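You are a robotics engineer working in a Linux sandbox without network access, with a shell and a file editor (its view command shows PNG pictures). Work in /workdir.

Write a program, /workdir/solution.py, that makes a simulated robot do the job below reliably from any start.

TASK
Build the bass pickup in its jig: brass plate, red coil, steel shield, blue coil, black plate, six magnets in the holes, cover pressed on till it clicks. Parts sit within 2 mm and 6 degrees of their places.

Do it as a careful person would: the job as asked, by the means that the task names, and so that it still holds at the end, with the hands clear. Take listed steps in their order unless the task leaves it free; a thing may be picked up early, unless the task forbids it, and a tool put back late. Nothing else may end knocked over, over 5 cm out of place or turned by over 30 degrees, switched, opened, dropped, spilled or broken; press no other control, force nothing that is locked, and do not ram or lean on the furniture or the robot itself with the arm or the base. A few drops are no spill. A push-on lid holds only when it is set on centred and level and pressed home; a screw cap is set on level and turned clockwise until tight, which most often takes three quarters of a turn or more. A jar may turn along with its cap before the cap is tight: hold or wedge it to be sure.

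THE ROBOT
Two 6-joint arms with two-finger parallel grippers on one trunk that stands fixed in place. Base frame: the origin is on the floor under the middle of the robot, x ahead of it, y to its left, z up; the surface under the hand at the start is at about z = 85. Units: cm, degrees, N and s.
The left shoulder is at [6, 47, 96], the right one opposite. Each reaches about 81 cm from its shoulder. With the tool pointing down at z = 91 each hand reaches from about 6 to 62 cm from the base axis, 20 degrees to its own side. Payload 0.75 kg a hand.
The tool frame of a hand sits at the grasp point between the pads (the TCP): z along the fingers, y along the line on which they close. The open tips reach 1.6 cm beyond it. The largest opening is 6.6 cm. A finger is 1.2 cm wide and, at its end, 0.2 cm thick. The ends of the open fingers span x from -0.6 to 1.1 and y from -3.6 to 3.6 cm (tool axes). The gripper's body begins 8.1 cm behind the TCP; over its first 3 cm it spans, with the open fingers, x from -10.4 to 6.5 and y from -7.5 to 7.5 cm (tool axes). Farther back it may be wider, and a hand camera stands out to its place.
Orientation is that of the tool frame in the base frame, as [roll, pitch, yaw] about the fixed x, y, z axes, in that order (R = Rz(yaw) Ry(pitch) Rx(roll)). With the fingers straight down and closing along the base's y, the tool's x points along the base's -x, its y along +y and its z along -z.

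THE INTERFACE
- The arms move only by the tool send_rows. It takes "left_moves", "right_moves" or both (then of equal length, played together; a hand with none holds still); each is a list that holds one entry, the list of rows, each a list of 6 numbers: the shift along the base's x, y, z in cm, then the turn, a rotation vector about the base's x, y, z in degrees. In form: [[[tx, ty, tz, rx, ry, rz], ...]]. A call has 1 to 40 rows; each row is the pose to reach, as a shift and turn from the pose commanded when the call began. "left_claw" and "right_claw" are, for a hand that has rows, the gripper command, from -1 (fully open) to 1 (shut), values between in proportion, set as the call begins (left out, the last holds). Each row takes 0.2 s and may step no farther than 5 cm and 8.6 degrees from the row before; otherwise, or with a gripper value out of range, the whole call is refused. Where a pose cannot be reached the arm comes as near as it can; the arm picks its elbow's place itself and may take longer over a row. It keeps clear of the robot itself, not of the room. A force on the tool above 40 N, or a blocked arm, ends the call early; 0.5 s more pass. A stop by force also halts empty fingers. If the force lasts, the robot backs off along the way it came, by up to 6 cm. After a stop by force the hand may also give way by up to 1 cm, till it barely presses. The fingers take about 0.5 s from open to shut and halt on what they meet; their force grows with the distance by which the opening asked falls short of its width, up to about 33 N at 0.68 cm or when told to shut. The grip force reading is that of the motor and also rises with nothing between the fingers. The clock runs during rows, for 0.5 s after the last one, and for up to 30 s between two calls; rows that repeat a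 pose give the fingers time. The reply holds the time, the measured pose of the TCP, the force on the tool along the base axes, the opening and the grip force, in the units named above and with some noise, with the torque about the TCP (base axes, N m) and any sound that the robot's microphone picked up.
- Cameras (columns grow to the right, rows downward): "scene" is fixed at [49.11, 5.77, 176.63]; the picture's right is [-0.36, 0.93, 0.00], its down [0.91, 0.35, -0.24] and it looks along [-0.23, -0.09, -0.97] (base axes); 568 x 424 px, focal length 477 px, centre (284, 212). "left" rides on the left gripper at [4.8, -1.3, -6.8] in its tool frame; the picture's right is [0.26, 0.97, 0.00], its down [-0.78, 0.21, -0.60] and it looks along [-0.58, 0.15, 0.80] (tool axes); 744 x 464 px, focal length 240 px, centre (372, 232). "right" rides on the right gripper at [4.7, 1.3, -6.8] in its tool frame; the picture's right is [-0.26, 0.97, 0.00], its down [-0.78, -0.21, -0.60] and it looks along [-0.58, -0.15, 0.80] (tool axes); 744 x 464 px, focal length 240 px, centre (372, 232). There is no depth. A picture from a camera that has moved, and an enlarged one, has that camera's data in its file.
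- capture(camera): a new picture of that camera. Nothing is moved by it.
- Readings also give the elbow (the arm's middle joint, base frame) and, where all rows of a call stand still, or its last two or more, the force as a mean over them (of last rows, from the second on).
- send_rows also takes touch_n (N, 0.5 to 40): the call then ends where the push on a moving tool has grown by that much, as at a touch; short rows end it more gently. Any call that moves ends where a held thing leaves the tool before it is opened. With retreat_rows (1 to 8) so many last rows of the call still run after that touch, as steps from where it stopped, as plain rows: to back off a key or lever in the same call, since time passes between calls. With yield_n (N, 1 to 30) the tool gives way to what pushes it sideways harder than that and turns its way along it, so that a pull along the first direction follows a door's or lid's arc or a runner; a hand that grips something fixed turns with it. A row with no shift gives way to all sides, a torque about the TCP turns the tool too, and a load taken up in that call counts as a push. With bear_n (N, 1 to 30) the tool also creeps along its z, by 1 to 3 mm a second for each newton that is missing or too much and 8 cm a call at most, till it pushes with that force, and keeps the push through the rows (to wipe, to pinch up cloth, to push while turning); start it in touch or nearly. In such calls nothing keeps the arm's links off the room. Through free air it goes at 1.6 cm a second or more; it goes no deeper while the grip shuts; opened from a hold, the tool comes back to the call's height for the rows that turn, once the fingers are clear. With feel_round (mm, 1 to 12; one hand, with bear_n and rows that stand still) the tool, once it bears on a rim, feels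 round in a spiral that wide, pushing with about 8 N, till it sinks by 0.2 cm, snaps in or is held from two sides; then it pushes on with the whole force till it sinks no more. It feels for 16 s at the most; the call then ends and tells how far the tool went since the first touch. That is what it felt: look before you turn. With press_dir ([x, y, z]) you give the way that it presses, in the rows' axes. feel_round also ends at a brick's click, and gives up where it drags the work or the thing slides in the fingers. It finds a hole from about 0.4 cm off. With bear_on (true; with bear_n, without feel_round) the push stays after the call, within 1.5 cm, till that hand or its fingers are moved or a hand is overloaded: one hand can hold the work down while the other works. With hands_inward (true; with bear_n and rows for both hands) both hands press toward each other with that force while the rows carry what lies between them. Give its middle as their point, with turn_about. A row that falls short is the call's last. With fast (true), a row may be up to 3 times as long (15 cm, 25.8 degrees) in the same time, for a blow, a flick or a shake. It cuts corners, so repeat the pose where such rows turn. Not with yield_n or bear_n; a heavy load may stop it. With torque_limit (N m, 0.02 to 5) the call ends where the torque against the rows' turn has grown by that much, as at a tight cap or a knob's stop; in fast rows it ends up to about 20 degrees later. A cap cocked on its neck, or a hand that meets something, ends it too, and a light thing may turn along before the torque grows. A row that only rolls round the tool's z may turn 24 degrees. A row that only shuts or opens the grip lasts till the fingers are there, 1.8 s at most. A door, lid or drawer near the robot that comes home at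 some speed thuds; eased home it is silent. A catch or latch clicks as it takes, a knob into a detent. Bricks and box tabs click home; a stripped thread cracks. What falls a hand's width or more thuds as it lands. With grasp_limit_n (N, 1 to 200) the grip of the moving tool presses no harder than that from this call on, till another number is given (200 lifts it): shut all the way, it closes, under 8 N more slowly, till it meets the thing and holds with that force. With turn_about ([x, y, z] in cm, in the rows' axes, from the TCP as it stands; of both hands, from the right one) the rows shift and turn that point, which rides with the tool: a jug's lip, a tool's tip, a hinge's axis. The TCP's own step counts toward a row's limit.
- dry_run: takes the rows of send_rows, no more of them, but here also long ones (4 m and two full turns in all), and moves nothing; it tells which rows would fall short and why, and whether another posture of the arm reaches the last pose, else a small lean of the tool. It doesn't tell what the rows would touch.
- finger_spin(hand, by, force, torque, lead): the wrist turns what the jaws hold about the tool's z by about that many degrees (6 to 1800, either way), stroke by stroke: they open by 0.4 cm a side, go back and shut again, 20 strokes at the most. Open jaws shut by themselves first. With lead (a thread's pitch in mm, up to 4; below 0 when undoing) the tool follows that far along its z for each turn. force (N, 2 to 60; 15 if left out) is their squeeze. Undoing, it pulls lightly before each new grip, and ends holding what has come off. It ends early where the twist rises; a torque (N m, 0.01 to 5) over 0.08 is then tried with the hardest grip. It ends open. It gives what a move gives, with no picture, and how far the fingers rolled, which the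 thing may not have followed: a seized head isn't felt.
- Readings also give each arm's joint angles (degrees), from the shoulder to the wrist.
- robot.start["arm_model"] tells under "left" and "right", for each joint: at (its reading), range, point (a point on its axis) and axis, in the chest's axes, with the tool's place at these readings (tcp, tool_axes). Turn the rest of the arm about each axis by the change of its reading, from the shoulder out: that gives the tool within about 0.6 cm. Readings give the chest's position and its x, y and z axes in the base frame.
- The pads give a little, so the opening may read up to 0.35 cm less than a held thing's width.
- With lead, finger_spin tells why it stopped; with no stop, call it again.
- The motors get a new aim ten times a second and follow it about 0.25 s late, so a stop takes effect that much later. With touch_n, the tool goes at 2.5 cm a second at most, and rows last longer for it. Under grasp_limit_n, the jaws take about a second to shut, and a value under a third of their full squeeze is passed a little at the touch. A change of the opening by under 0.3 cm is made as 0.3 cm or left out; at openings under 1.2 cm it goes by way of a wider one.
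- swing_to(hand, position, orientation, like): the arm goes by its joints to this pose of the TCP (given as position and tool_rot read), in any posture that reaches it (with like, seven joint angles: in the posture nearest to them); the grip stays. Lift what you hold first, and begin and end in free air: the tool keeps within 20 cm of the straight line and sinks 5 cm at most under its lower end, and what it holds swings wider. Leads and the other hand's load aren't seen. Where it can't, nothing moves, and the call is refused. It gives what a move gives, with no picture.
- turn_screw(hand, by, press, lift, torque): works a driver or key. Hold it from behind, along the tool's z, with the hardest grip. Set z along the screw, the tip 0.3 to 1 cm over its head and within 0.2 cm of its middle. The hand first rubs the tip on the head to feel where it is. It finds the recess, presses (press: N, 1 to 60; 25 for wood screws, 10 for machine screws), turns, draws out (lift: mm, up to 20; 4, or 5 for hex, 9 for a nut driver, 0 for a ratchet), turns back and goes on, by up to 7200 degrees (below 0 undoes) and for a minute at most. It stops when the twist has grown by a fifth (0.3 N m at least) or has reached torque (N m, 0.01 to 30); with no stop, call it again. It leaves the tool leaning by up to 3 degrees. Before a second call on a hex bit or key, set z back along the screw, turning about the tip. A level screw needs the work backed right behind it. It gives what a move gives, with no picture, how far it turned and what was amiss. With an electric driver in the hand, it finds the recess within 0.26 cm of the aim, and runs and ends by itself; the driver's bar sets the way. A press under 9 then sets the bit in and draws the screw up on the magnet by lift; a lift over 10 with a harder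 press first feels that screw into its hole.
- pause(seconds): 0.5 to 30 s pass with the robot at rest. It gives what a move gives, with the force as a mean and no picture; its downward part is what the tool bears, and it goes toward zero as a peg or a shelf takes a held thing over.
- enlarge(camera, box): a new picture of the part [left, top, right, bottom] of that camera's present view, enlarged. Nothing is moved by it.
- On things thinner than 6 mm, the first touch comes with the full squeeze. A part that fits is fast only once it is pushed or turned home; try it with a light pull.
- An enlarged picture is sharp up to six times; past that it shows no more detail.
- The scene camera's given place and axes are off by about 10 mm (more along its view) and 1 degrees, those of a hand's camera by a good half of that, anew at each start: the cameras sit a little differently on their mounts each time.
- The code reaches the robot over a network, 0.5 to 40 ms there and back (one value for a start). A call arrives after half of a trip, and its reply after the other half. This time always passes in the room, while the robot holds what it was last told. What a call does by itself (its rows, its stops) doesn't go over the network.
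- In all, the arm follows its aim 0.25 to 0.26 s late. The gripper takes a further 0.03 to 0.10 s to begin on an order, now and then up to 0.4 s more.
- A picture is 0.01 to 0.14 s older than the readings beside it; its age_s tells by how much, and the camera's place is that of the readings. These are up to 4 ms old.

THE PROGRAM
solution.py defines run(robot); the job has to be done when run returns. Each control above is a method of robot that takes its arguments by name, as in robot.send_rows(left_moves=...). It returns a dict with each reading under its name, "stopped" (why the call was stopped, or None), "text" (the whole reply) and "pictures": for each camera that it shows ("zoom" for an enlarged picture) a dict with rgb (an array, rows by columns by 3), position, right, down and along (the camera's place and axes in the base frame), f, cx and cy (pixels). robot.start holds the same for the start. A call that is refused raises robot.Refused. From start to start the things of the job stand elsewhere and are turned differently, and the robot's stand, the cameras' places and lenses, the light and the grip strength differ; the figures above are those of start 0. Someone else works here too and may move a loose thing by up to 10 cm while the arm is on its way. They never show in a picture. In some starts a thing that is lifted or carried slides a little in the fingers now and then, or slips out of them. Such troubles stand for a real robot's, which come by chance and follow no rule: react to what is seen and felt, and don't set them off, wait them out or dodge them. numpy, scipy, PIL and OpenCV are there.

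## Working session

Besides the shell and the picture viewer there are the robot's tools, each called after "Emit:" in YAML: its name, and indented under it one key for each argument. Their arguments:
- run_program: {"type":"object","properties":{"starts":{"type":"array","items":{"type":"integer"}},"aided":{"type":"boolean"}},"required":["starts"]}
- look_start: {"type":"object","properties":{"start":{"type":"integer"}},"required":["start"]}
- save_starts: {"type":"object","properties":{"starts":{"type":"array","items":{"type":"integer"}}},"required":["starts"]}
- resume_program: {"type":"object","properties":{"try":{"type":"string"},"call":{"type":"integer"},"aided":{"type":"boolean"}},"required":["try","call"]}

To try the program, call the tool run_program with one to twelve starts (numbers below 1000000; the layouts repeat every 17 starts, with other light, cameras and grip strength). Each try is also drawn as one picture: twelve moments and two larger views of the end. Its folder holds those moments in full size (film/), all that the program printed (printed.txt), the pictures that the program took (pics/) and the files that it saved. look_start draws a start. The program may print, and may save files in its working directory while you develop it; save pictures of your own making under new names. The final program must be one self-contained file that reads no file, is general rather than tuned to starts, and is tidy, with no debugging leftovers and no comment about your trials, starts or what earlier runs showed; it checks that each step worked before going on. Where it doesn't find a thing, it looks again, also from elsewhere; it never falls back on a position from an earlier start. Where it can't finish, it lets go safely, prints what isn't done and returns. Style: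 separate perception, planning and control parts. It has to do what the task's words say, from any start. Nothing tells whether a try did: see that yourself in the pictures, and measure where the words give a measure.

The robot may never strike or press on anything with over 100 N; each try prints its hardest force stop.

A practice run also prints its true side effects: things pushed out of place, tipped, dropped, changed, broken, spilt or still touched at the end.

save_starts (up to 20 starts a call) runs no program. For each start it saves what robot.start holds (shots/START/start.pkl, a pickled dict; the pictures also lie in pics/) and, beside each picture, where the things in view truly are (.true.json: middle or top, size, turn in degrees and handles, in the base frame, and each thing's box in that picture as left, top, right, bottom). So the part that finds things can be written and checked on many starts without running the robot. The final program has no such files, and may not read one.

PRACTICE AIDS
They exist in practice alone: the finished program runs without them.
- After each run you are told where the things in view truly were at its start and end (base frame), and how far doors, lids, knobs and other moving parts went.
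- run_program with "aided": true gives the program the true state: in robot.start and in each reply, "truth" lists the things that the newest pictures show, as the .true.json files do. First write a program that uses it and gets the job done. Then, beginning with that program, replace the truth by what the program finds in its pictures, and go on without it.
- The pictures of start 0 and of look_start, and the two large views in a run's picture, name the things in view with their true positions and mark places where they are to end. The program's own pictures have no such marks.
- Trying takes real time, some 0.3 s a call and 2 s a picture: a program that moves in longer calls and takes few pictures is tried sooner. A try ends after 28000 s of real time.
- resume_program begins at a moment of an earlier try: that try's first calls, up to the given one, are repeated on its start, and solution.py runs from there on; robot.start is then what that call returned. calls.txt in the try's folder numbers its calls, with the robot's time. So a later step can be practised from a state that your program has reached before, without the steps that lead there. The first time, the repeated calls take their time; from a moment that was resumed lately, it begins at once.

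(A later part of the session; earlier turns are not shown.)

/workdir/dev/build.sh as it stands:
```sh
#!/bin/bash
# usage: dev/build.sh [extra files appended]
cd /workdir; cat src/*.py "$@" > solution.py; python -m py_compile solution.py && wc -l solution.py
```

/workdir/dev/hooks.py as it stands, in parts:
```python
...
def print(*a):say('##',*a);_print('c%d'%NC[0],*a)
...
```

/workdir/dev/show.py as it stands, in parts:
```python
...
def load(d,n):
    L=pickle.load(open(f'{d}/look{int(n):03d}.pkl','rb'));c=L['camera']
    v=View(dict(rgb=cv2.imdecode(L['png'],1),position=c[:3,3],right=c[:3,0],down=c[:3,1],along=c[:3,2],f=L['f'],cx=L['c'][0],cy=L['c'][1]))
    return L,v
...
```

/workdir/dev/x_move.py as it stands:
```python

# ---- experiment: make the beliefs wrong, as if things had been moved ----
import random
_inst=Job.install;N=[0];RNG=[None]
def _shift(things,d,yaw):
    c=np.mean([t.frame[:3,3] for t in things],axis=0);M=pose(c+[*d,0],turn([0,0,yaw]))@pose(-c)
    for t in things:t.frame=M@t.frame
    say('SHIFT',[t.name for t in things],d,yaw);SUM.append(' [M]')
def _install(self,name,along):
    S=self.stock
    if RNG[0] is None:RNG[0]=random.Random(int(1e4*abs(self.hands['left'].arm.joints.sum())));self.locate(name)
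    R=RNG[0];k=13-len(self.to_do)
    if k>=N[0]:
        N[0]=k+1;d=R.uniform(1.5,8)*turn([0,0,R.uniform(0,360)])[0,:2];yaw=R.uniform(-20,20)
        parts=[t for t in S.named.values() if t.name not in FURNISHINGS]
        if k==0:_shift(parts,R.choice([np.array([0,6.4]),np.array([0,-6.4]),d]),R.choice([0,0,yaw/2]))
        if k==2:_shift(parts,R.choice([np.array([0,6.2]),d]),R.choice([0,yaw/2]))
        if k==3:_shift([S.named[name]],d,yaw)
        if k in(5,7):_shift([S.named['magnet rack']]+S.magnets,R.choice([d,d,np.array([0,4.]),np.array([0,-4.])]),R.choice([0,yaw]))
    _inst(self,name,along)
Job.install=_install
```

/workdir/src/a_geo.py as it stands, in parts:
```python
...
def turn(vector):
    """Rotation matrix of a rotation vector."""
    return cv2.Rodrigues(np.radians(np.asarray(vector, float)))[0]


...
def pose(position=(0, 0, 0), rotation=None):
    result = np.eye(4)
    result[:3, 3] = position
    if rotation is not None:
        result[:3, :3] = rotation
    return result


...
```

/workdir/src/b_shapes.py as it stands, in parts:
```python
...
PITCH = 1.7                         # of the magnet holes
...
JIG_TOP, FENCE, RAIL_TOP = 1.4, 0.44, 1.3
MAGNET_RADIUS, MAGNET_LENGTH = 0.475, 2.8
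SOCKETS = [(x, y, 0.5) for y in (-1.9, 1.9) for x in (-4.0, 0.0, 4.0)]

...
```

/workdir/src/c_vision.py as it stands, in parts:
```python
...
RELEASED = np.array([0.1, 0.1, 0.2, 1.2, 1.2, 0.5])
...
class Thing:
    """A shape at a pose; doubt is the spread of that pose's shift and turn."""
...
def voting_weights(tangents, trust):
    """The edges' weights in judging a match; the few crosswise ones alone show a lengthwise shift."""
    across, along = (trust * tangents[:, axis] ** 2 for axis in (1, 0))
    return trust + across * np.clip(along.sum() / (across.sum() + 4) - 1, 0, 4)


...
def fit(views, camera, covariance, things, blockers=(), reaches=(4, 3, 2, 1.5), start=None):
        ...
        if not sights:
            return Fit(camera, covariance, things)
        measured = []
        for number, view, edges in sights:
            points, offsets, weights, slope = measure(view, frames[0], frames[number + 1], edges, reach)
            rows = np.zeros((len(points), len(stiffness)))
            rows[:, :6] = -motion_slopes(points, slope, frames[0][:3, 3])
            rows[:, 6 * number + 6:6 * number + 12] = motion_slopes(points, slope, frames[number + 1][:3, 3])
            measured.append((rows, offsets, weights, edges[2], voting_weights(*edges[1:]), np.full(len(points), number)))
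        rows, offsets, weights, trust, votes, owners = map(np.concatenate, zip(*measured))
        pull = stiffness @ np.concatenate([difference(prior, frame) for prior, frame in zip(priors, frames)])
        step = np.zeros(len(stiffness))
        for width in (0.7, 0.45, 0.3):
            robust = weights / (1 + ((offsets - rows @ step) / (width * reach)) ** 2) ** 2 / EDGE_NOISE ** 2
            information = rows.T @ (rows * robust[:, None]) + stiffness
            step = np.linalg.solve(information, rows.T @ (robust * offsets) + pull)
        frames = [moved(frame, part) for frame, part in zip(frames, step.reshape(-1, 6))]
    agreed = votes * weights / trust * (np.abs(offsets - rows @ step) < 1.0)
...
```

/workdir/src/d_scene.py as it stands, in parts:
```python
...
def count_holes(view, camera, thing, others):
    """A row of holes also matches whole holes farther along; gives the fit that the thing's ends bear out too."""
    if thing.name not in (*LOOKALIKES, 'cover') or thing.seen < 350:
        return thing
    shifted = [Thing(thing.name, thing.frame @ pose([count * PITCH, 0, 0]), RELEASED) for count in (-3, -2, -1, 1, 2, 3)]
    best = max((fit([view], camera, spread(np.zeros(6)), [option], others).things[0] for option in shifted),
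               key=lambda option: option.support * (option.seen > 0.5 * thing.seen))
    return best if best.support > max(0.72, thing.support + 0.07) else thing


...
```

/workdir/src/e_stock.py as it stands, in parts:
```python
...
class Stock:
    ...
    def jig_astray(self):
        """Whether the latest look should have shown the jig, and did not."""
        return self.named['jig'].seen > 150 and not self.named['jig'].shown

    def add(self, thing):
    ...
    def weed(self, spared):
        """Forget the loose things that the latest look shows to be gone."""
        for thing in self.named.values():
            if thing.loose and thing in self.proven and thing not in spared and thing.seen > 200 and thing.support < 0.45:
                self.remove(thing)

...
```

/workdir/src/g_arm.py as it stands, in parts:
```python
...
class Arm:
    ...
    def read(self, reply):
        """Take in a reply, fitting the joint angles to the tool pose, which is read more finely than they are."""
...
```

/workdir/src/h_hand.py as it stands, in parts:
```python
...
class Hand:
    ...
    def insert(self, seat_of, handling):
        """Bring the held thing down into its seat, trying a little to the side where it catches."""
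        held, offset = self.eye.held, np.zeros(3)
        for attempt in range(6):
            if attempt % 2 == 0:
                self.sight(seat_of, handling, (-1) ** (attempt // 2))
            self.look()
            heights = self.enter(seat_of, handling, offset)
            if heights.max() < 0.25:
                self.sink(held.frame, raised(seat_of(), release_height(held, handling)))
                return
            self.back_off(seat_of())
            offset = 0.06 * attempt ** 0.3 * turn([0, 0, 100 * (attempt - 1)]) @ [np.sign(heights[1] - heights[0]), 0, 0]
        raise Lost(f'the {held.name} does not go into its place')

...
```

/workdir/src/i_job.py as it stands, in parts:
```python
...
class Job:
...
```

```bash
cd /workdir && python - <<'EOF'
p='src/b_shapes.py';s=open(p).read()
s=s.replace("MAGNET_RADIUS, MAGNET_LENGTH = 0.475, 2.8\n","MAGNET_RADIUS, MAGNET_LENGTH = 0.485, 2.8  # as it looks: its shine spreads a little over its edges\n")
open(p,'w').write(s)
p='src/e_stock.py';s=open(p).read()
s=s.replace('''        """Whether the latest look should have shown the jig, and did not."""
        return self.named['jig'].seen > 150 and not self.named['jig'].shown
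''','''        """Whether the latest look should have shown the jig, and showed neither it nor what is built in it."""
        jig = self.named['jig']
        return jig.seen > 150 and not jig.shown and not any(part.seen > 400 and part.support > 0.7 for part in self.built)
''')
open(p,'w').write(s)
EOF
awk 'length>120{print FILENAME": "FNR": "length}' src/*.py; grep -n "##" -B12 -A12 runs/027_start103/trace.txt | grep "##\|==\|!!\|closer\| L" | cut -c1-190 | head -40
```

```text
src/c_vision.py: 226: 121
src/d_scene.py: 149: 121
src/e_stock.py: 36: 122
src/e_stock.py: 64: 122
src/h_hand.py: 189: 121
9-== take brass plate left tilt 26 c23 t=45
10-  L5 c25 l ok=1 d=[-0.06  0.12 -0.07  0.14  0.01 -0.09] bra:857/73 moved [-0.02  0.01 -0.   -0.   -0.   -0.14]
11-  closer brass plate 857/73 [0. 0. 0. 0. 0. 0.]
13-  L6 c28 l ok=1 d=[ 0.   -0.04 -0.03  0.   -0.01 -0.1 ] bra:1083/62 moved [-0.  0. -0. -0. -0. -0.]
14-  closer brass plate 1083/62 [0. 0. 0. 0. 0. 0.]
20-  !! c32  stopped in row 5 (left hand): the held thing left the tool; the commanded pose is now the measured one stopped in row 5 (left hand): the held thing left the tool; the commanded 
21:## Trying again, as the left hand was stopped: stopped in row 5 (left hand): the held thing left the tool; the commanded pose is now the measured one.
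22-== survey c34 t=66
23-  L7 c38 l ok=1 d=[ 0.05 -0.05  0.04 -0.26  0.08  0.15] jig:744/91
24-  L8 c40 l ok=1 d=[ 0.   -0.01 -0.01  0.09  0.08 -0.05] jig:570/95
25-  L9 c43 r ok=1 d=[-0.02 -0.05 -0.    0.14 -0.02  0.07] jig:548/94
26-  L10 c45 r ok=1 d=[ 0.    0.04 -0.   -0.1   0.02 -0.04] jig:547/94 mag:106/57 mag:141/59 mag:147/53
29-== take brass plate left tilt 28 c46 t=94
30-  L11 c48 l ok=1 d=[-0.07  0.04 -0.07  0.13  0.1  -0.05] bra:867/69 moved [ 0.    0.01 -0.   -0.   -0.   -0.11]
31-  closer brass plate 867/69 [0. 0. 0. 0. 0. 0.]
33-  L12 c51 l ok=1 d=[ 0.02 -0.04 -0.01  0.02 -0.07 -0.06] bra:1051/67 moved [ 0.01  0.01 -0.   -0.   -0.   -0.05]
56-== take red coil right tilt 0 c84 t=154
57-  L19 c86 r ok=1 d=[ 0.01 -0.02 -0.01 -0.02  0.16 -0.06] red:1457/74 moved [ 0.01  0.02  0.   -0.    0.   -0.19]
58-  closer red coil 1457/74 [0. 0. 0. 0. 0. 0.]
60-  L20 c90 r ok=1 d=[ 0.    0.02 -0.03 -0.   -0.13  0.06] red:1685/80 moved [-0.   -0.01  0.    0.    0.   -0.04]
66-  !! c96  stopped in row 6 (right hand): the held thing left the tool; the commanded pose is now the measured one stopped in row 6 (right hand): the held thing left the tool; the commande
67:## Trying again, as the right hand was stopped: stopped in row 6 (right hand): the held thing left the tool; the commanded pose is now the measured one.
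68-== survey c98 t=173
69-  L21 c102 l ok=1 d=[ 0.05  0.03  0.03 -0.36  0.1   0.05] jig:763/92
70-  L22 c104 l ok=1 d=[ 0.   -0.02 -0.   -0.01  0.08 -0.01] jig:570/95
71-  L23 c107 r ok=1 d=[0.01 0.01 0.02 0.02 0.06 0.01] jig:477/92
72-  L24 c109 r ok=1 d=[-0.02 -0.01 -0.03  0.    0.02 -0.07] jig:546/92 mag:105/56 mag:142/56 bra:413/57
75-== take red coil right tilt 0 c109 t=196
76-  L25 c111 r ok=1 d=[-0.01  0.03 -0.02 -0.09  0.01 -0.04] red:1402/77 moved [ 0.   -0.   -0.    0.    0.   -0.02]
78-  L26 c114 r ok=1 d=[-0.01  0.   -0.   -0.   -0.04  0.03] red:1675/79 moved [ 0.01 -0.01  0.    0.    0.   -0.04]
310-  L94 c449 l ok=1 d=[ 0.01 -0.02  0.02  0.08 -0.02 -0.01] jig:232/93 held 896/90 [ 0.   -0.   -0.01 -0.   -0.   -0.  ]
313-  L95 c455 l ok=1 d=[-0.05  0.02 -0.   -0.03 -0.19  0.02] jig:290/80 cov:791/80 moved [-0.04 -0.04  0.16  0.08  0.01 -0.18]
315-== press    c458 t=642
316-  L96 c460 r ok=1 d=[ 0.17  0.01 -0.1  -0.36  0.59  0.15] jig:439/82
318-  !! c463 16 None 
319-  !! c464 24 None heard: snap
320:## The pickup is built.
```

```bash
cd /workdir && for f in runs/0*_start*/printed.txt; do if grep -q "left the tool\|slipped out" $f; then d=$(dirname $f); case $d in *024*) continue;; esac; echo -n "$d: "; if [ -f $d/trace.txt ]; then awk '/== take/{t=$3" "$4} /== insert/{t=t" (insert)"} /^## .*(left the tool|slipped out)/{printf "%s; ", t}' $d/trace.txt; else grep -c "left the tool\|slipped out" $f; fi; echo; fi; done | grep -v '^$'; cat dev/x_drop.py
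```

```text
runs/018_start40: blue coil (insert); 
runs/019_start53: blue coil; 
runs/020_start54: brass plate; 
runs/025_start89: steel shield; 
runs/025_start92: red coil; 
runs/026_start96: steel shield; 
runs/027_start103: brass plate; red coil; 

# ---- experiment: let magnets fall, photograph the bench ----
def _drop(self):
    for hand in self.hands.values():hand.calibrate()
    self.survey()
    for k in range(6):
        m=self.locate('magnet');seat=self.seat('magnet',HOLES[k]);grip=plan_transfer(m,seat,self.shoulders);hand=self.use(grip.side)
        try:
            hand.take(m,grip)
            if k%3:
                a,b=hand.arm.tool,spun(raised(seat,5.6),grip.seat_yaw)@grip.hold
                a=pose([*a[:2,3],b[2,3]],a[:3,:3]);hand.arm.move(a,moved(a,difference(b,a)*[.25,.6,.45,.8][k%3-1+2*(k//3)]))
            at=hand.eye.held_frame[:3,3];hand.eye.held=None;hand.arm.grip(1.6,rows=10);hand.withdraw()
            say('dropped at',at)
        except Trouble as t:print(t);self.recover(t)
        if k in(0,2,5):
            self.use(None);self.robot.capture(camera='scene');say('truth',[(t['centre'],t['foot_top_z']) for t in TRUTH[0] if t['name']=='pole magnet'])
            for side,v in self.vantages[:6]:
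                h=self.use(side);h.travel(v);h.look()
Job.build=_drop
```

```bash
cd /workdir && python - <<'EOF'
def rep(p,a,b):
    s=open(p).read();assert s.count(a)==1,(p,a);open(p,'w').write(s.replace(a,b))
rep('src/c_vision.py',"            measured.append((rows, offsets, weights, edges[2], voting_weights(*edges[1:]), np.full(len(points), number)))\n",
"            owners = np.full(len(points), number)\n            measured.append((rows, offsets, weights, edges[2], voting_weights(*edges[1:]), owners))\n")
rep('src/d_scene.py',"    shifted = [Thing(thing.name, thing.frame @ pose([count * PITCH, 0, 0]), RELEASED) for count in (-3, -2, -1, 1, 2, 3)]\n",
"    shifted = [Thing(thing.name, thing.frame @ pose([count * PITCH, 0, 0]), RELEASED)\n               for count in (-3, -2, -1, 1, 2, 3)]\n")
rep('src/e_stock.py',"""        jig = self.named['jig']
        return jig.seen > 150 and not jig.shown and not any(part.seen > 400 and part.support > 0.7 for part in self.built)
""","""        jig, stacked = self.named['jig'], any(part.seen > 400 and part.support > 0.7 for part in self.built)
        return jig.seen > 150 and not jig.shown and not stacked
""")
rep('src/e_stock.py',"""        for thing in self.named.values():
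            if thing.loose and thing in self.proven and thing not in spared and thing.seen > 200 and thing.support < 0.45:
""","""        for thing in self.proven - set(spared):
            if thing.loose and thing in self.things and thing.seen > 200 and thing.support < 0.45:
""")
rep('src/h_hand.py',"""            offset = 0.06 * attempt ** 0.3 * turn([0, 0, 100 * (attempt - 1)]) @ [np.sign(heights[1] - heights[0]), 0, 0]
""","""            caught_end = [np.sign(heights[1] - heights[0]), 0, 0]
            offset = 0.06 * attempt ** 0.3 * turn([0, 0, 100 * (attempt - 1)]) @ caught_end
""")
EOF
sed -i 's/caught_end = \[np.sign/lower_end = [np.sign/; s/@ caught_end/@ lower_end/' src/h_hand.py; grep -n "lower_end" src/h_hand.py; awk 'length>120{print FILENAME": "FNR": "length}' src/*.py; dev/build.sh dev/hooks.py; rm -rf runs/01[5-9]_start*/pics runs/020_start*/pics
```

```text
189:            lower_end = [np.sign(heights[1] - heights[0]), 0, 0]
190:            offset = 0.06 * attempt ** 0.3 * turn([0, 0, 100 * (attempt - 1)]) @ lower_end
1907 solution.py
```

Emit:
run_program:
  starts: [110,111,112,113,114,115,116,117,118,119,120,121]
  aided: true

```text
start 110: the program ran to its end; ended at 527 s after 415 calls; force stops 0; side effects: none; picture: runs/028_start110/film.png
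truly, at the start (base frame, cm): brass plate middle [47.4, 6.8, 87.7], turned 0.0 degrees; red coil middle [47.3, -6.0, 86.8], turned 0.0 degrees; steel shield middle [47.3, -12.2, 86.4], turned 0.0 degrees; blue coil middle [47.4, 13.2, 86.8], turned 0.0 degrees; black plate middle [47.3, 0.2, 86.4], turned 0.0 degrees; pole magnet middle [32.5, -3.9, 86.9], turned -94.0 degrees; pole magnet middle [32.2, -7.9, 86.9], turned -94.0 degrees; pole magnet middle [31.9, -11.9, 86.9], turned -94.0 degrees; pole magnet middle [36.3, -4.2, 86.9], turned -94.0 degrees; pole magnet middle [36.0, -8.2, 86.9], turned -94.0 degrees; pole magnet middle [35.7, -12.2, 86.9], turned -94.0 degrees; pickup cover middle [47.5, 19.8, 87.6], turned 0.0 degrees; magnet rack middle [34.1, -8.1, 85.7], turned -94.0 degrees; pickup parts rack middle [47.4, 3.6, 85.6], turned -90.0 degrees; sanding block middle [63.0, 4.0, 86.5], turned -10.0 degrees; felt buffing block middle [63.0, -8.0, 86.5], turned -78.0 degrees
truly, at the end (base frame, cm): brass plate middle [34.6, 9.0, 87.8], turned -90.0 degrees; black plate middle [34.6, 8.9, 89.2], turned -90.0 degrees; pole magnet middle [34.7, 13.2, 88.3], turned -82.0 degrees; pole magnet middle [34.6, 9.8, 88.3], turned -80.0 degrees; pole magnet middle [34.6, 6.4, 88.3], turned -91.0 degrees; pole magnet middle [34.7, 11.5, 88.3], turned -90.0 degrees; pole magnet middle [34.7, 8.1, 88.3], turned -81.0 degrees; pole magnet middle [34.7, 4.7, 88.3], turned -72.0 degrees; pickup cover middle [34.6, 9.0, 88.3], turned -89.0 degrees; magnet rack middle [34.1, -8.1, 85.7], turned -94.0 degrees
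c412 The pickup is built.
 bra:o red:o ste:o blu:o bla:o mag:o mag:o mag:o mag:o mag:o mag:o cov:o

start 111: the program ran to its end; ended at 551 s after 443 calls; force stops 0; side effects: none; picture: runs/028_start111/film.png
truly, at the start (base frame, cm): brass plate middle [47.8, 8.0, 87.7], turned -1.0 degrees; red coil middle [47.6, -4.8, 86.8], turned -1.0 degrees; steel shield middle [47.5, -11.0, 86.4], turned -1.0 degrees; blue coil middle [47.9, 14.4, 86.8], turned -1.0 degrees; black plate middle [47.7, 1.4, 86.4], turned -1.0 degrees; pole magnet middle [32.2, -6.1, 86.9], turned -91.0 degrees; pole magnet middle [32.1, -10.1, 86.9], turned -91.0 degrees; pole magnet middle [32.0, -14.1, 86.9], turned -91.0 degrees; pole magnet middle [36.0, -6.2, 86.9], turned -91.0 degrees; pole magnet middle [35.9, -10.2, 86.9], turned -91.0 degrees; pole magnet middle [35.8, -14.2, 86.9], turned -91.0 degrees; pickup cover middle [48.0, 21.0, 87.6], turned -1.0 degrees; magnet rack middle [34.0, -10.2, 85.7], turned -91.0 degrees; pickup parts rack middle [47.7, 4.8, 85.6], turned -91.0 degrees; felt buffing block middle [63.0, -8.0, 86.5], turned -78.0 degrees; sanding block middle [63.0, 4.0, 86.5], turned -10.0 degrees
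truly, at the end (base frame, cm): black plate middle [34.6, 9.0, 89.2], turned -90.0 degrees; pole magnet middle [34.6, 13.2, 88.3], turned -76.0 degrees; pole magnet middle [34.6, 9.8, 88.3], turned -79.0 degrees; pole magnet middle [34.6, 6.4, 88.3], turned -73.0 degrees; pole magnet middle [34.6, 11.5, 88.3], turned -83.0 degrees; pole magnet middle [34.6, 8.1, 88.3], turned -81.0 degrees; pole magnet middle [34.6, 4.7, 88.3], turned -74.0 degrees; pickup cover middle [34.6, 9.0, 88.3], turned -90.0 degrees; magnet rack middle [33.9, -10.3, 85.7], turned -91.0 degrees
c440 The pickup is built.
 bra:o red:xo ste:o blu:o bla:o mag:o mag:o mag:o mag:o mag:o mag:xo cov:o

start 112: the program ran to its end; ended at 557 s after 432 calls; force stops 0; side effects: none; picture: runs/028_start112/film.png
truly, at the start (base frame, cm): brass plate middle [53.0, -1.3, 87.7], turned -3.0 degrees; red coil middle [52.4, -14.1, 86.8], turned -3.0 degrees; steel shield middle [52.1, -20.3, 86.4], turned -3.0 degrees; blue coil middle [53.3, 5.1, 86.8], turned -3.0 degrees; black plate middle [52.7, -7.9, 86.4], turned -3.0 degrees; pole magnet middle [37.2, -16.0, 86.9], turned -96.0 degrees; pole magnet middle [36.8, -20.0, 86.9], turned -96.0 degrees; pole magnet middle [36.3, -24.0, 86.9], turned -96.0 degrees; pole magnet middle [41.0, -16.5, 86.9], turned -96.0 degrees; pole magnet middle [40.5, -20.4, 86.9], turned -96.0 degrees; pole magnet middle [40.1, -24.4, 86.9], turned -96.0 degrees; pickup cover middle [53.6, 11.7, 87.6], turned -3.0 degrees; magnet rack middle [38.7, -20.2, 85.7], turned -96.0 degrees; pickup parts rack middle [52.8, -4.5, 85.6], turned -93.0 degrees; felt buffing block middle [68.0, -18.0, 86.5], turned -78.0 degrees; wax tin lid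 middle [70.0, -28.0, 87.9], turned -90.0 degrees
truly, at the end (base frame, cm): brass plate middle [39.6, -1.0, 87.8], turned 90.0 degrees; black plate middle [39.6, -0.9, 89.2], turned 90.0 degrees; pole magnet middle [39.6, 1.6, 88.3], turned -89.0 degrees; pole magnet middle [39.7, -0.1, 88.3], turned -85.0 degrees; pole magnet middle [39.6, -3.5, 88.3], turned -81.0 degrees; pole magnet middle [39.6, 3.3, 88.3], turned -87.0 degrees; pole magnet middle [39.7, -1.8, 88.3], turned -81.0 degrees; pole magnet middle [39.7, -5.2, 88.3], turned -80.0 degrees; pickup cover middle [39.6, -1.0, 88.3], turned -90.0 degrees; magnet rack middle [38.5, -20.3, 85.7], turned -96.0 degrees
c429 The pickup is built.
 bra:o red:xo ste:o blu:o bla:o mag:o mag:o mag:o mag:o mag:o mag:o cov:o

start 113: the program ran to its end; ended at 545 s after 424 calls; force stops 0; side effects: none; picture: runs/028_start113/film.png
truly, at the start (base frame, cm): brass plate middle [42.2, 9.7, 87.7], turned 2.0 degrees; red coil middle [42.6, -3.1, 86.8], turned 2.0 degrees; steel shield middle [42.8, -9.3, 86.4], turned 2.0 degrees; blue coil middle [42.0, 16.1, 86.8], turned 2.0 degrees; black plate middle [42.4, 3.1, 86.4], turned 2.0 degrees; pole magnet middle [26.6, -4.5, 86.9], turned -87.0 degrees; pole magnet middle [26.9, -8.5, 86.9], turned -87.0 degrees; pole magnet middle [27.1, -12.4, 86.9], turned -87.0 degrees; pole magnet middle [30.4, -4.3, 86.9], turned -87.0 degrees; pole magnet middle [30.6, -8.3, 86.9], turned -87.0 degrees; pole magnet middle [30.9, -12.3, 86.9], turned -87.0 degrees; pickup cover middle [41.8, 22.7, 87.6], turned 2.0 degrees; magnet rack middle [28.7, -8.4, 85.7], turned -87.0 degrees; pickup parts rack middle [42.3, 6.5, 85.6], turned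 -88.0 degrees; sanding block middle [58.0, 4.0, 86.5], turned -10.0 degrees; maple test block middle [68.0, 26.0, 86.5], turned -90.0 degrees
truly, at the end (base frame, cm): brass plate middle [29.6, 9.0, 87.8], turned -90.0 degrees; black plate middle [29.6, 9.0, 89.2], turned -90.0 degrees; pole magnet middle [29.6, 11.5, 88.3], turned -75.0 degrees; pole magnet middle [29.6, 8.1, 88.3], turned -74.0 degrees; pole magnet middle [29.6, 4.7, 88.3], turned -80.0 degrees; pole magnet middle [29.6, 13.2, 88.3], turned -79.0 degrees; pole magnet middle [29.6, 9.8, 88.3], turned -72.0 degrees; pole magnet middle [29.6, 6.4, 88.3], turned -79.0 degrees; pickup cover middle [29.6, 9.0, 88.3], turned -90.0 degrees; magnet rack middle [28.6, -8.5, 85.7], turned -88.0 degrees; pickup parts rack middle [42.3, 6.5, 85.6], turned -88.0 degrees
c421 The pickup is built.
 bra:o red:o ste:o blu:o bla:o mag:o mag:o mag:o mag:o mag:o mag:o cov:o

start 114: the program ran to its end; ended at 516 s after 404 calls; force stops 0; side effects: none; picture: runs/028_start114/film.png
truly, at the start (base frame, cm): brass plate middle [42.1, 8.4, 87.7], turned -1.0 degrees; red coil middle [41.9, -4.4, 86.8], turned -1.0 degrees; steel shield middle [41.8, -10.6, 86.4], turned -1.0 degrees; blue coil middle [42.1, 14.8, 86.8], turned -1.0 degrees; black plate middle [42.0, 1.8, 86.4], turned -1.0 degrees; pole magnet middle [25.3, -7.0, 86.9], turned -88.0 degrees; pole magnet middle [25.4, -11.0, 86.9], turned -88.0 degrees; pole magnet middle [25.6, -15.0, 86.9], turned -88.0 degrees; pole magnet middle [29.1, -6.9, 86.9], turned -88.0 degrees; pole magnet middle [29.2, -10.9, 86.9], turned -88.0 degrees; pole magnet middle [29.3, -14.9, 86.9], turned -88.0 degrees; pickup cover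 middle [42.2, 21.4, 87.6], turned -1.0 degrees; magnet rack middle [27.3, -10.9, 85.7], turned -88.0 degrees; pickup parts rack middle [42.0, 5.2, 85.6], turned -91.0 degrees; felt buffing block middle [58.0, -8.0, 86.5], turned -78.0 degrees; wax tin lid middle [60.0, -18.0, 87.9], turned -90.0 degrees
truly, at the end (base frame, cm): brass plate middle [29.6, 9.0, 87.8], turned -90.0 degrees; black plate middle [29.6, 9.0, 89.2], turned -90.0 degrees; pole magnet middle [29.6, 11.5, 88.3], turned -82.0 degrees; pole magnet middle [29.6, 8.1, 88.3], turned -84.0 degrees; pole magnet middle [29.6, 4.7, 88.3], turned -82.0 degrees; pole magnet middle [29.6, 13.2, 88.3], turned -71.0 degrees; pole magnet middle [29.6, 9.8, 88.3], turned -79.0 degrees; pole magnet middle [29.6, 6.4, 88.3], turned -77.0 degrees; pickup cover middle [29.6, 9.0, 88.3], turned -90.0 degrees; magnet rack middle [27.2, -11.1, 85.7], turned -89.0 degrees
c401 The pickup is built.
 bra:wo red:o ste:o blu:o bla:o mag:o mag:o mag:o mag:o mag:o mag:o cov:o

start 115: the program ran to its end; ended at 529 s after 407 calls; force stops 0; side effects: none; picture: runs/028_start115/film.png
truly, at the start (base frame, cm): brass plate middle [48.3, 1.6, 87.7], turned 0.0 degrees; red coil middle [48.2, -11.2, 86.8], turned 0.0 degrees; steel shield middle [48.2, -17.4, 86.4], turned 0.0 degrees; blue coil middle [48.3, 8.0, 86.8], turned 0.0 degrees; black plate middle [48.3, -5.0, 86.4], turned 0.0 degrees; pole magnet middle [33.1, -18.0, 86.9], turned -104.0 degrees; pole magnet middle [32.1, -21.9, 86.9], turned -104.0 degrees; pole magnet middle [31.1, -25.8, 86.9], turned -104.0 degrees; pole magnet middle [36.8, -19.0, 86.9], turned -104.0 degrees; pole magnet middle [35.8, -22.8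, 86.9], turned -104.0 degrees; pole magnet middle [34.8, -26.7, 86.9], turned -104.0 degrees; pickup cover middle [48.3, 14.6, 87.6], turned 0.0 degrees; magnet rack middle [33.9, -22.4, 85.7], turned -104.0 degrees; pickup parts rack middle [48.3, -1.6, 85.6], turned -90.0 degrees; wax tin lid middle [65.0, -28.0, 87.9], turned -90.0 degrees; felt buffing block middle [63.0, -18.0, 86.5], turned -78.0 degrees
truly, at the end (base frame, cm): brass plate middle [34.6, -1.0, 87.8], turned -90.0 degrees; black plate middle [34.6, -0.9, 89.2], turned 90.0 degrees; pole magnet middle [34.6, 3.3, 88.3], turned -86.0 degrees; pole magnet middle [34.6, -0.1, 88.3], turned -91.0 degrees; pole magnet middle [34.6, -3.5, 88.3], turned -85.0 degrees; pole magnet middle [34.6, 1.6, 88.3], turned -85.0 degrees; pole magnet middle [34.6, -1.8, 88.3], turned -78.0 degrees; pole magnet middle [34.6, -5.2, 88.3], turned -79.0 degrees; pickup cover middle [34.6, -1.0, 88.3], turned -90.0 degrees; magnet rack middle [33.6, -22.7, 85.7], turned -104.0 degrees; wax tin lid middle [65.0, -28.0, 87.9], turned -90.0 degrees
c404 The pickup is built.
 bra:o red:o ste:o blu:o bla:o mag:o mag:o mag:o mag:o mag:o mag:o cov:o

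start 116: the program ran to its end; ended at 544 s after 424 calls; force stops 0; side effects: none; picture: runs/028_start116/film.png
truly, at the start (base frame, cm): brass plate middle [53.2, 5.2, 87.7], turned 0.0 degrees; red coil middle [53.2, -7.6, 86.8], turned 0.0 degrees; steel shield middle [53.2, -13.8, 86.4], turned 0.0 degrees; blue coil middle [53.2, 11.6, 86.8], turned 0.0 degrees; black plate middle [53.2, -1.4, 86.4], turned 0.0 degrees; pole magnet middle [37.4, -11.5, 86.9], turned -101.0 degrees; pole magnet middle [36.6, -15.5, 86.9], turned -101.0 degrees; pole magnet middle [35.8, -19.4, 86.9], turned -101.0 degrees; pole magnet middle [41.1, -12.3, 86.9], turned -101.0 degrees; pole magnet middle [40.4, -16.2, 86.9], turned -101.0 degrees; pole magnet middle [39.6, -20.1, 86.9], turned -101.0 degrees; pickup cover middle [53.2, 18.2, 87.6], turned 0.0 degrees; magnet rack middle [38.5, -15.8, 85.7], turned -101.0 degrees; pickup parts rack middle [53.2, 2.0, 85.6], turned -90.0 degrees; sanding block middle [68.0, -1.0, 86.5], turned -10.0 degrees
truly, at the end (base frame, cm): brass plate middle [39.6, 4.0, 87.8], turned -90.0 degrees; black plate middle [39.6, 4.0, 89.2], turned 90.0 degrees; pole magnet middle [39.6, 8.2, 88.3], turned -94.0 degrees; pole magnet middle [39.6, 4.8, 88.3], turned -93.0 degrees; pole magnet middle [39.7, 1.4, 88.3], turned -87.0 degrees; pole magnet middle [39.6, 6.5, 88.3], turned -73.0 degrees; pole magnet middle [39.6, 3.1, 88.3], turned -85.0 degrees; pole magnet middle [39.6, -0.3, 88.3], turned -89.0 degrees; pickup cover middle [39.6, 4.0, 88.3], turned -89.0 degrees; magnet rack middle [38.2, -16.1, 85.7], turned -101.0 degrees
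c421 The pickup is built.
 bra:o red:o ste:o blu:o bla:o mag:o mag:o mag:o mag:o mag:o mag:xo cov:o

start 117: the program ran to its end; ended at 501 s after 380 calls; force stops 0; side effects: none; picture: runs/028_start117/film.png
truly, at the start (base frame, cm): brass plate middle [42.3, 12.4, 87.7], turned 1.0 degrees; red coil middle [42.6, -0.4, 86.8], turned 1.0 degrees; steel shield middle [42.8, -6.6, 86.4], turned 1.0 degrees; blue coil middle [42.1, 18.8, 86.8], turned 1.0 degrees; black plate middle [42.5, 5.8, 86.4], turned 1.0 degrees; pole magnet middle [26.1, -5.7, 86.9], turned -94.0 degrees; pole magnet middle [25.9, -9.7, 86.9], turned -94.0 degrees; pole magnet middle [25.6, -13.7, 86.9], turned -94.0 degrees; pole magnet middle [29.9, -6.0, 86.9], turned -94.0 degrees; pole magnet middle [29.7, -10.0, 86.9], turned -94.0 degrees; pole magnet middle [29.4, -14.0, 86.9], turned -94.0 degrees; pickup cover middle [42.0, 25.4, 87.6], turned 1.0 degrees; magnet rack middle [27.8, -9.9, 85.7], turned -94.0 degrees; pickup parts rack middle [42.4, 9.2, 85.6], turned -89.0 degrees; sanding block middle [58.0, 4.0, 86.5], turned -10.0 degrees; felt buffing block middle [58.0, -8.0, 86.5], turned -78.0 degrees
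truly, at the end (base frame, cm): brass plate middle [29.6, 9.0, 87.8], turned -90.0 degrees; black plate middle [29.6, 9.0, 89.2], turned -90.0 degrees; pole magnet middle [29.6, 13.2, 88.3], turned -73.0 degrees; pole magnet middle [29.6, 9.8, 88.3], turned -77.0 degrees; pole magnet middle [29.6, 6.4, 88.3], turned -85.0 degrees; pole magnet middle [29.6, 11.5, 88.3], turned -86.0 degrees; pole magnet middle [29.6, 8.1, 88.3], turned -91.0 degrees; pole magnet middle [29.6, 4.7, 88.3], turned -85.0 degrees; pickup cover middle [29.6, 9.0, 88.3], turned -90.0 degrees; magnet rack middle [27.6, -9.9, 85.7], turned -94.0 degrees; pickup parts rack middle [42.4, 9.1, 85.6], turned -89.0 degrees
c377 The pickup is built.
 bra:o red:o ste:o blu:o bla:o mag:o mag:o mag:o mag:o mag:o mag:o cov:o

start 118: the program ran to its end; ended at 533 s after 411 calls; force stops 0; side effects: none; picture: runs/028_start118/film.png
truly, at the start (base frame, cm): brass plate middle [47.9, 2.8, 87.7], turned 2.0 degrees; red coil middle [48.3, -10.0, 86.8], turned 2.0 degrees; steel shield middle [48.5, -16.2, 86.4], turned 2.0 degrees; blue coil middle [47.7, 9.2, 86.8], turned 2.0 degrees; black plate middle [48.1, -3.8, 86.4], turned 2.0 degrees; pole magnet middle [32.5, -11.4, 86.9], turned -89.0 degrees; pole magnet middle [32.6, -15.4, 86.9], turned -89.0 degrees; pole magnet middle [32.7, -19.4, 86.9], turned -89.0 degrees; pole magnet middle [36.3, -11.3, 86.9], turned -89.0 degrees; pole magnet middle [36.4, -15.3, 86.9], turned -89.0 degrees; pole magnet middle [36.5, -19.3, 86.9], turned -89.0 degrees; pickup cover middle [47.5, 15.8, 87.6], turned 2.0 degrees; magnet rack middle [34.5, -15.3, 85.7], turned -89.0 degrees; pickup parts rack middle [48.0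, -0.4, 85.6], turned -88.0 degrees; wax tin lid middle [65.0, -23.0, 87.9], turned -90.0 degrees; felt buffing block middle [63.0, -13.0, 86.5], turned -78.0 degrees
truly, at the end (base frame, cm): brass plate middle [34.6, 4.0, 87.8], turned -90.0 degrees; black plate middle [34.6, 4.0, 89.2], turned 90.0 degrees; pole magnet middle [34.6, 6.5, 88.3], turned -79.0 degrees; pole magnet middle [34.6, 3.1, 88.3], turned -74.0 degrees; pole magnet middle [34.6, -0.3, 88.3], turned -75.0 degrees; pole magnet middle [34.6, 8.2, 88.3], turned -64.0 degrees; pole magnet middle [34.6, 4.8, 88.3], turned -69.0 degrees; pole magnet middle [34.6, 1.4, 88.3], turned -69.0 degrees; pickup cover middle [34.6, 4.0, 88.3], turned -90.0 degrees; magnet rack middle [34.5, -15.4, 85.7], turned -90.0 degrees
c408 The pickup is built.
 bra:wo red:o ste:o blu:o bla:o mag:o mag:o mag:o mag:o mag:o mag:o cov:o

start 119: the program ran to its end; ended at 530 s after 403 calls; force stops 0; side effects: none; picture: runs/028_start119/film.png
truly, at the start (base frame, cm): brass plate middle [48.1, 5.5, 87.7], turned 1.0 degrees; red coil middle [48.2, -7.3, 86.8], turned 1.0 degrees; steel shield middle [48.3, -13.5, 86.4], turned 1.0 degrees; blue coil middle [48.1, 11.9, 86.8], turned 1.0 degrees; black plate middle [48.2, -1.1, 86.4], turned 1.0 degrees; pole magnet middle [33.2, -12.6, 86.9], turned -90.0 degrees; pole magnet middle [33.2, -16.6, 86.9], turned -90.0 degrees; pole magnet middle [33.2, -20.6, 86.9], turned -90.0 degrees; pole magnet middle [37.0, -12.6, 86.9], turned -90.0 degrees; pole magnet middle [37.0, -16.6, 86.9], turned -90.0 degrees; pole magnet middle [37.0, -20.6, 86.9], turned -90.0 degrees; pickup cover middle [48.0, 18.5, 87.6], turned 1.0 degrees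; magnet rack middle [35.1, -16.6, 85.7], turned -90.0 degrees; pickup parts rack middle [48.1, 2.3, 85.6], turned -89.0 degrees; sanding block middle [63.0, -1.0, 86.5], turned -10.0 degrees; felt buffing block middle [63.0, -13.0, 86.5], turned -78.0 degrees
truly, at the end (base frame, cm): brass plate middle [34.6, 4.0, 87.8], turned -90.0 degrees; black plate middle [34.6, 4.0, 89.2], turned 90.0 degrees; pole magnet middle [34.6, 8.2, 88.3], turned -80.0 degrees; pole magnet middle [34.7, 4.8, 88.3], turned -77.0 degrees; pole magnet middle [34.7, 1.4, 88.3], turned -79.0 degrees; pole magnet middle [34.6, 6.5, 88.3], turned -79.0 degrees; pole magnet middle [34.7, 3.1, 88.3], turned -72.0 degrees; pole magnet middle [34.7, -0.3, 88.3], turned -71.0 degrees; pickup cover middle [34.6, 4.0, 88.3], turned -90.0 degrees; magnet rack middle [35.0, -16.8, 85.7], turned -92.0 degrees
c400 The pickup is built.
 bra:o red:o ste:o blu:o bla:o mag:o mag:o mag:o mag:xo mag:o mag:o cov:o

start 120: the program ran to its end; ended at 540 s after 411 calls; force stops 0; side effects: none; picture: runs/028_start120/film.png
truly, at the start (base frame, cm): brass plate middle [47.8, 1.3, 87.7], turned -2.0 degrees; red coil middle [47.4, -11.5, 86.8], turned -2.0 degrees; steel shield middle [47.2, -17.7, 86.4], turned -2.0 degrees; blue coil middle [48.1, 7.7, 86.8], turned -2.0 degrees; black plate middle [47.6, -5.3, 86.4], turned -2.0 degrees; pole magnet middle [31.3, -19.0, 86.9], turned -80.0 degrees; pole magnet middle [31.9, -23.0, 86.9], turned -80.0 degrees; pole magnet middle [32.6, -26.9, 86.9], turned -80.0 degrees; pole magnet middle [35.0, -18.4, 86.9], turned -80.0 degrees; pole magnet middle [35.7, -22.3, 86.9], turned -80.0 degrees; pole magnet middle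 [36.3, -26.3, 86.9], turned -80.0 degrees; pickup cover middle [48.3, 14.3, 87.6], turned -2.0 degrees; magnet rack middle [33.8, -22.6, 85.7], turned -80.0 degrees; pickup parts rack middle [47.7, -1.9, 85.6], turned -92.0 degrees; felt buffing block middle [63.0, -23.0, 86.5], turned -78.0 degrees; wax tin lid middle [65.0, -33.0, 87.9], turned -90.0 degrees
truly, at the end (base frame, cm): brass plate middle [34.6, -6.0, 87.8], turned -90.0 degrees; black plate middle [34.6, -6.0, 89.2], turned 90.0 degrees; pole magnet middle [34.6, -3.4, 88.3], turned -72.0 degrees; pole magnet middle [34.6, -6.8, 88.3], turned -70.0 degrees; pole magnet middle [34.6, -10.2, 88.3], turned -63.0 degrees; pole magnet middle [34.6, -1.7, 88.3], turned -66.0 degrees; pole magnet middle [34.6, -5.1, 88.3], turned -69.0 degrees; pole magnet middle [34.6, -8.5, 88.3], turned -61.0 degrees; pickup cover middle [34.6, -6.0, 88.3], turned -89.0 degrees; magnet rack middle [33.5, -22.9, 85.7], turned -80.0 degrees; wax tin lid middle [65.0, -33.0, 87.9], turned -90.0 degrees; wax tin middle [65.0, -33.0, 86.4], turned -90.0 degrees
c408 The pickup is built.
 bra:wo red:o ste:o blu:o bla:o mag:o mag:o mag:o mag:o mag:xo mag:o cov:o

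start 121: the program ran to its end; ended at 526 s after 407 calls; force stops 0; side effects: none; picture: runs/028_start121/film.png
truly, at the start (base frame, cm): brass plate middle [41.7, 6.0, 87.7], turned 0.0 degrees; red coil middle [41.7, -6.8, 86.8], turned 0.0 degrees; steel shield middle [41.8, -13.0, 86.4], turned 0.0 degrees; blue coil middle [41.6, 12.4, 86.8], turned 0.0 degrees; black plate middle [41.7, -0.6, 86.4], turned 0.0 degrees; pole magnet middle [26.6, -9.2, 86.9], turned -93.0 degrees; pole magnet middle [26.4, -13.2, 86.9], turned -93.0 degrees; pole magnet middle [26.2, -17.2, 86.9], turned -93.0 degrees; pole magnet middle [30.4, -9.4, 86.9], turned -93.0 degrees; pole magnet middle [30.2, -13.4, 86.9], turned -93.0 degrees; pole magnet middle [30.0, -17.4, 86.9], turned -93.0 degrees; pickup cover middle [41.6, 19.0, 87.6], turned 0.0 degrees; magnet rack middle [28.3, -13.3, 85.7], turned -93.0 degrees; pickup parts rack middle [41.7, 2.8, 85.6], turned -90.0 degrees; sanding block middle [58.0, -1.0, 86.5], turned -10.0 degrees; felt buffing block middle [58.0, -13.0, 86.5], turned -78.0 degrees
truly, at the end (base frame, cm): brass plate middle [29.6, 4.0, 87.8], turned -90.0 degrees; black plate middle [29.7, 3.9, 89.2], turned 90.0 degrees; pole magnet middle [29.6, 8.2, 88.3], turned -79.0 degrees; pole magnet middle [29.7, 4.8, 88.3], turned -86.0 degrees; pole magnet middle [29.7, 1.4, 88.3], turned -84.0 degrees; pole magnet middle [29.7, 6.5, 88.3], turned -85.0 degrees; pole magnet middle [29.7, 3.1, 88.3], turned -81.0 degrees; pole magnet middle [29.6, -0.3, 88.3], turned -83.0 degrees; pickup cover middle [29.6, 4.0, 88.3], turned -90.0 degrees; magnet rack middle [28.0, -13.7, 85.7], turned -93.0 degrees; wax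 tin lid middle [60.0, -23.0, 87.9], turned -90.0 degrees; wax tin middle [60.0, -23.0, 86.4], turned -90.0 degrees
c404 The pickup is built.
 bra:o red:o ste:o blu:o bla:o mag:o mag:xo mag:o mag:o mag:o mag:o cov:o
```

View /workdir/runs/028_start112/film.png

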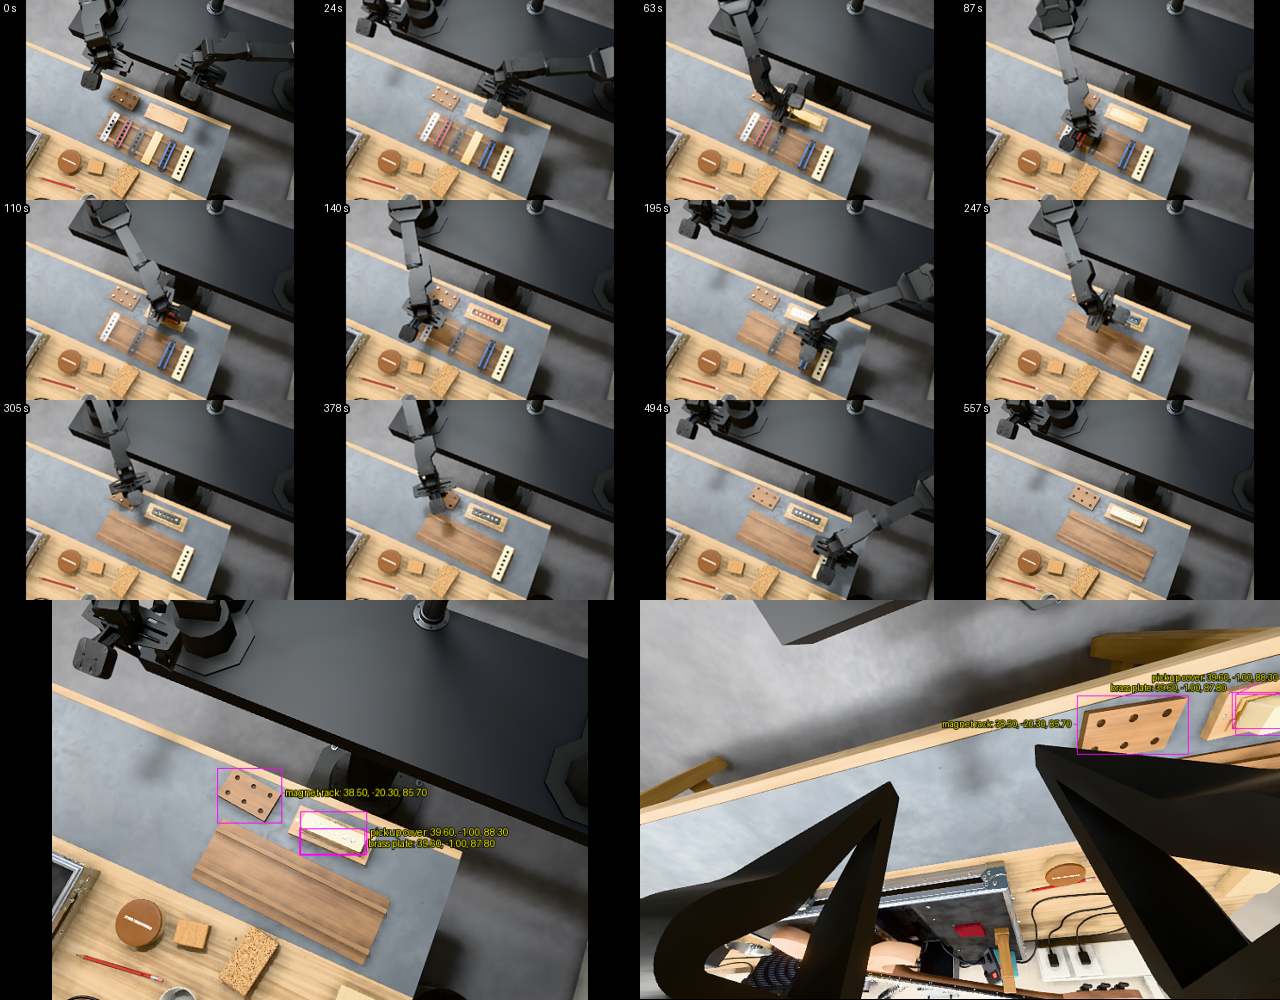

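```bash
cd /workdir; cp -r src src_bak28; ls runs/028_start112/film; python -c "
import json
d=json.load(open('shots/0/pics/000_scene.true.json'));print(list(d));print({k:v for k,v in d.items() if k!='things'});print(d['things'][0])"
```

```text
00_0s.png
01_24s.png
02_63s.png
03_87s.png
04_110s.png
05_140s.png
06_195s.png
07_247s.png
08_305s.png
09_378s.png
10_494s.png
11_557s.png
['time_s', 'things']
{'time_s': 0.0}
{'name': 'brass plate', 'centre': [48.1, 5.5, 87.7], 'size': [13.2, 3.4, 2.9], 'yaw': 1.0, 'tilt': 0, 'foot_top_z': [86.3, 89.2], 'box': [270, 282, 312, 358]}
```

```bash
cd /workdir && sed -i "s/        if k==3:_shift/        if k==3 and name in S.named:_shift/; s/        if k in(5,7):_shift/        if k in(5,7) and 'magnet rack' in S.named:_shift/; s/        if k==2:_shift/        if k==2 and parts:_shift/" dev/x_move.py && cat >> dev/x_move.py <<'EOF'
_inst2=Job.install;CV=[0]
def _install2(self,name,along):
    if name=='cover' and not CV[0] and name in self.stock.named:
        CV[0]=1;R=RNG[0];_shift([self.stock.named[name]],R.uniform(1,6)*turn([0,0,R.uniform(0,360)])[0,:2],R.uniform(-20,20))
    _inst2(self,name,along)
Job.install=_install2
EOF
dev/build.sh dev/hooks.py dev/x_move.py; cat dev/x_slip.py
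```

```text
1934 solution.py

# ---- experiment: let long parts fall early in the carry; no magnets ----
import random
_ins=Hand.insert;DONE=set();RNG=[None]
def _insert(self,seat_of,handling):
    h=self.eye.held
    if RNG[0] is None:RNG[0]=random.Random(int(1e4*abs(self.arm.joints.sum())))
    if h.name not in DONE:
        DONE.add(h.name)
        if RNG[0].random()<.6:
            a,b=self.arm.tool,plan_sighting(seat_of(),handling,1)@inverse(h.frame)
            a=raised(a,max(0,CRUISE-self.eye.held_frame[2,3]));b=raised(b,a[2,3]-b[2,3]);sh=RNG[0].random()*.6
            self.arm.move(a,moved(a,difference(b,a)*sh));at=self.eye.held_frame[:3,3]
            self.arm.grip(h.shape.size[1]+.6,rows=4);self.arm.grip(0,rows=4)
            self.eye.capture();SUM.append('D')
            say('DROP',h.name,'share %.2f'%sh,at,[(t['centre'],t['foot_top_z'],t['yaw']) for t in TRUTH[0] or [] if h.name.split()[0] in t['name']])
            raise Trouble('dropped '+h.name)
    return _ins(self,seat_of,handling)
Hand.insert=_insert
def _build(self):
    for hand in self.hands.values():hand.calibrate()
    for name in LAYERS:self.persist(self.install,name,0.0)
    self.persist(self.install,'cover',0.0)
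Job.build=_build
ATTEMPTS=5
```

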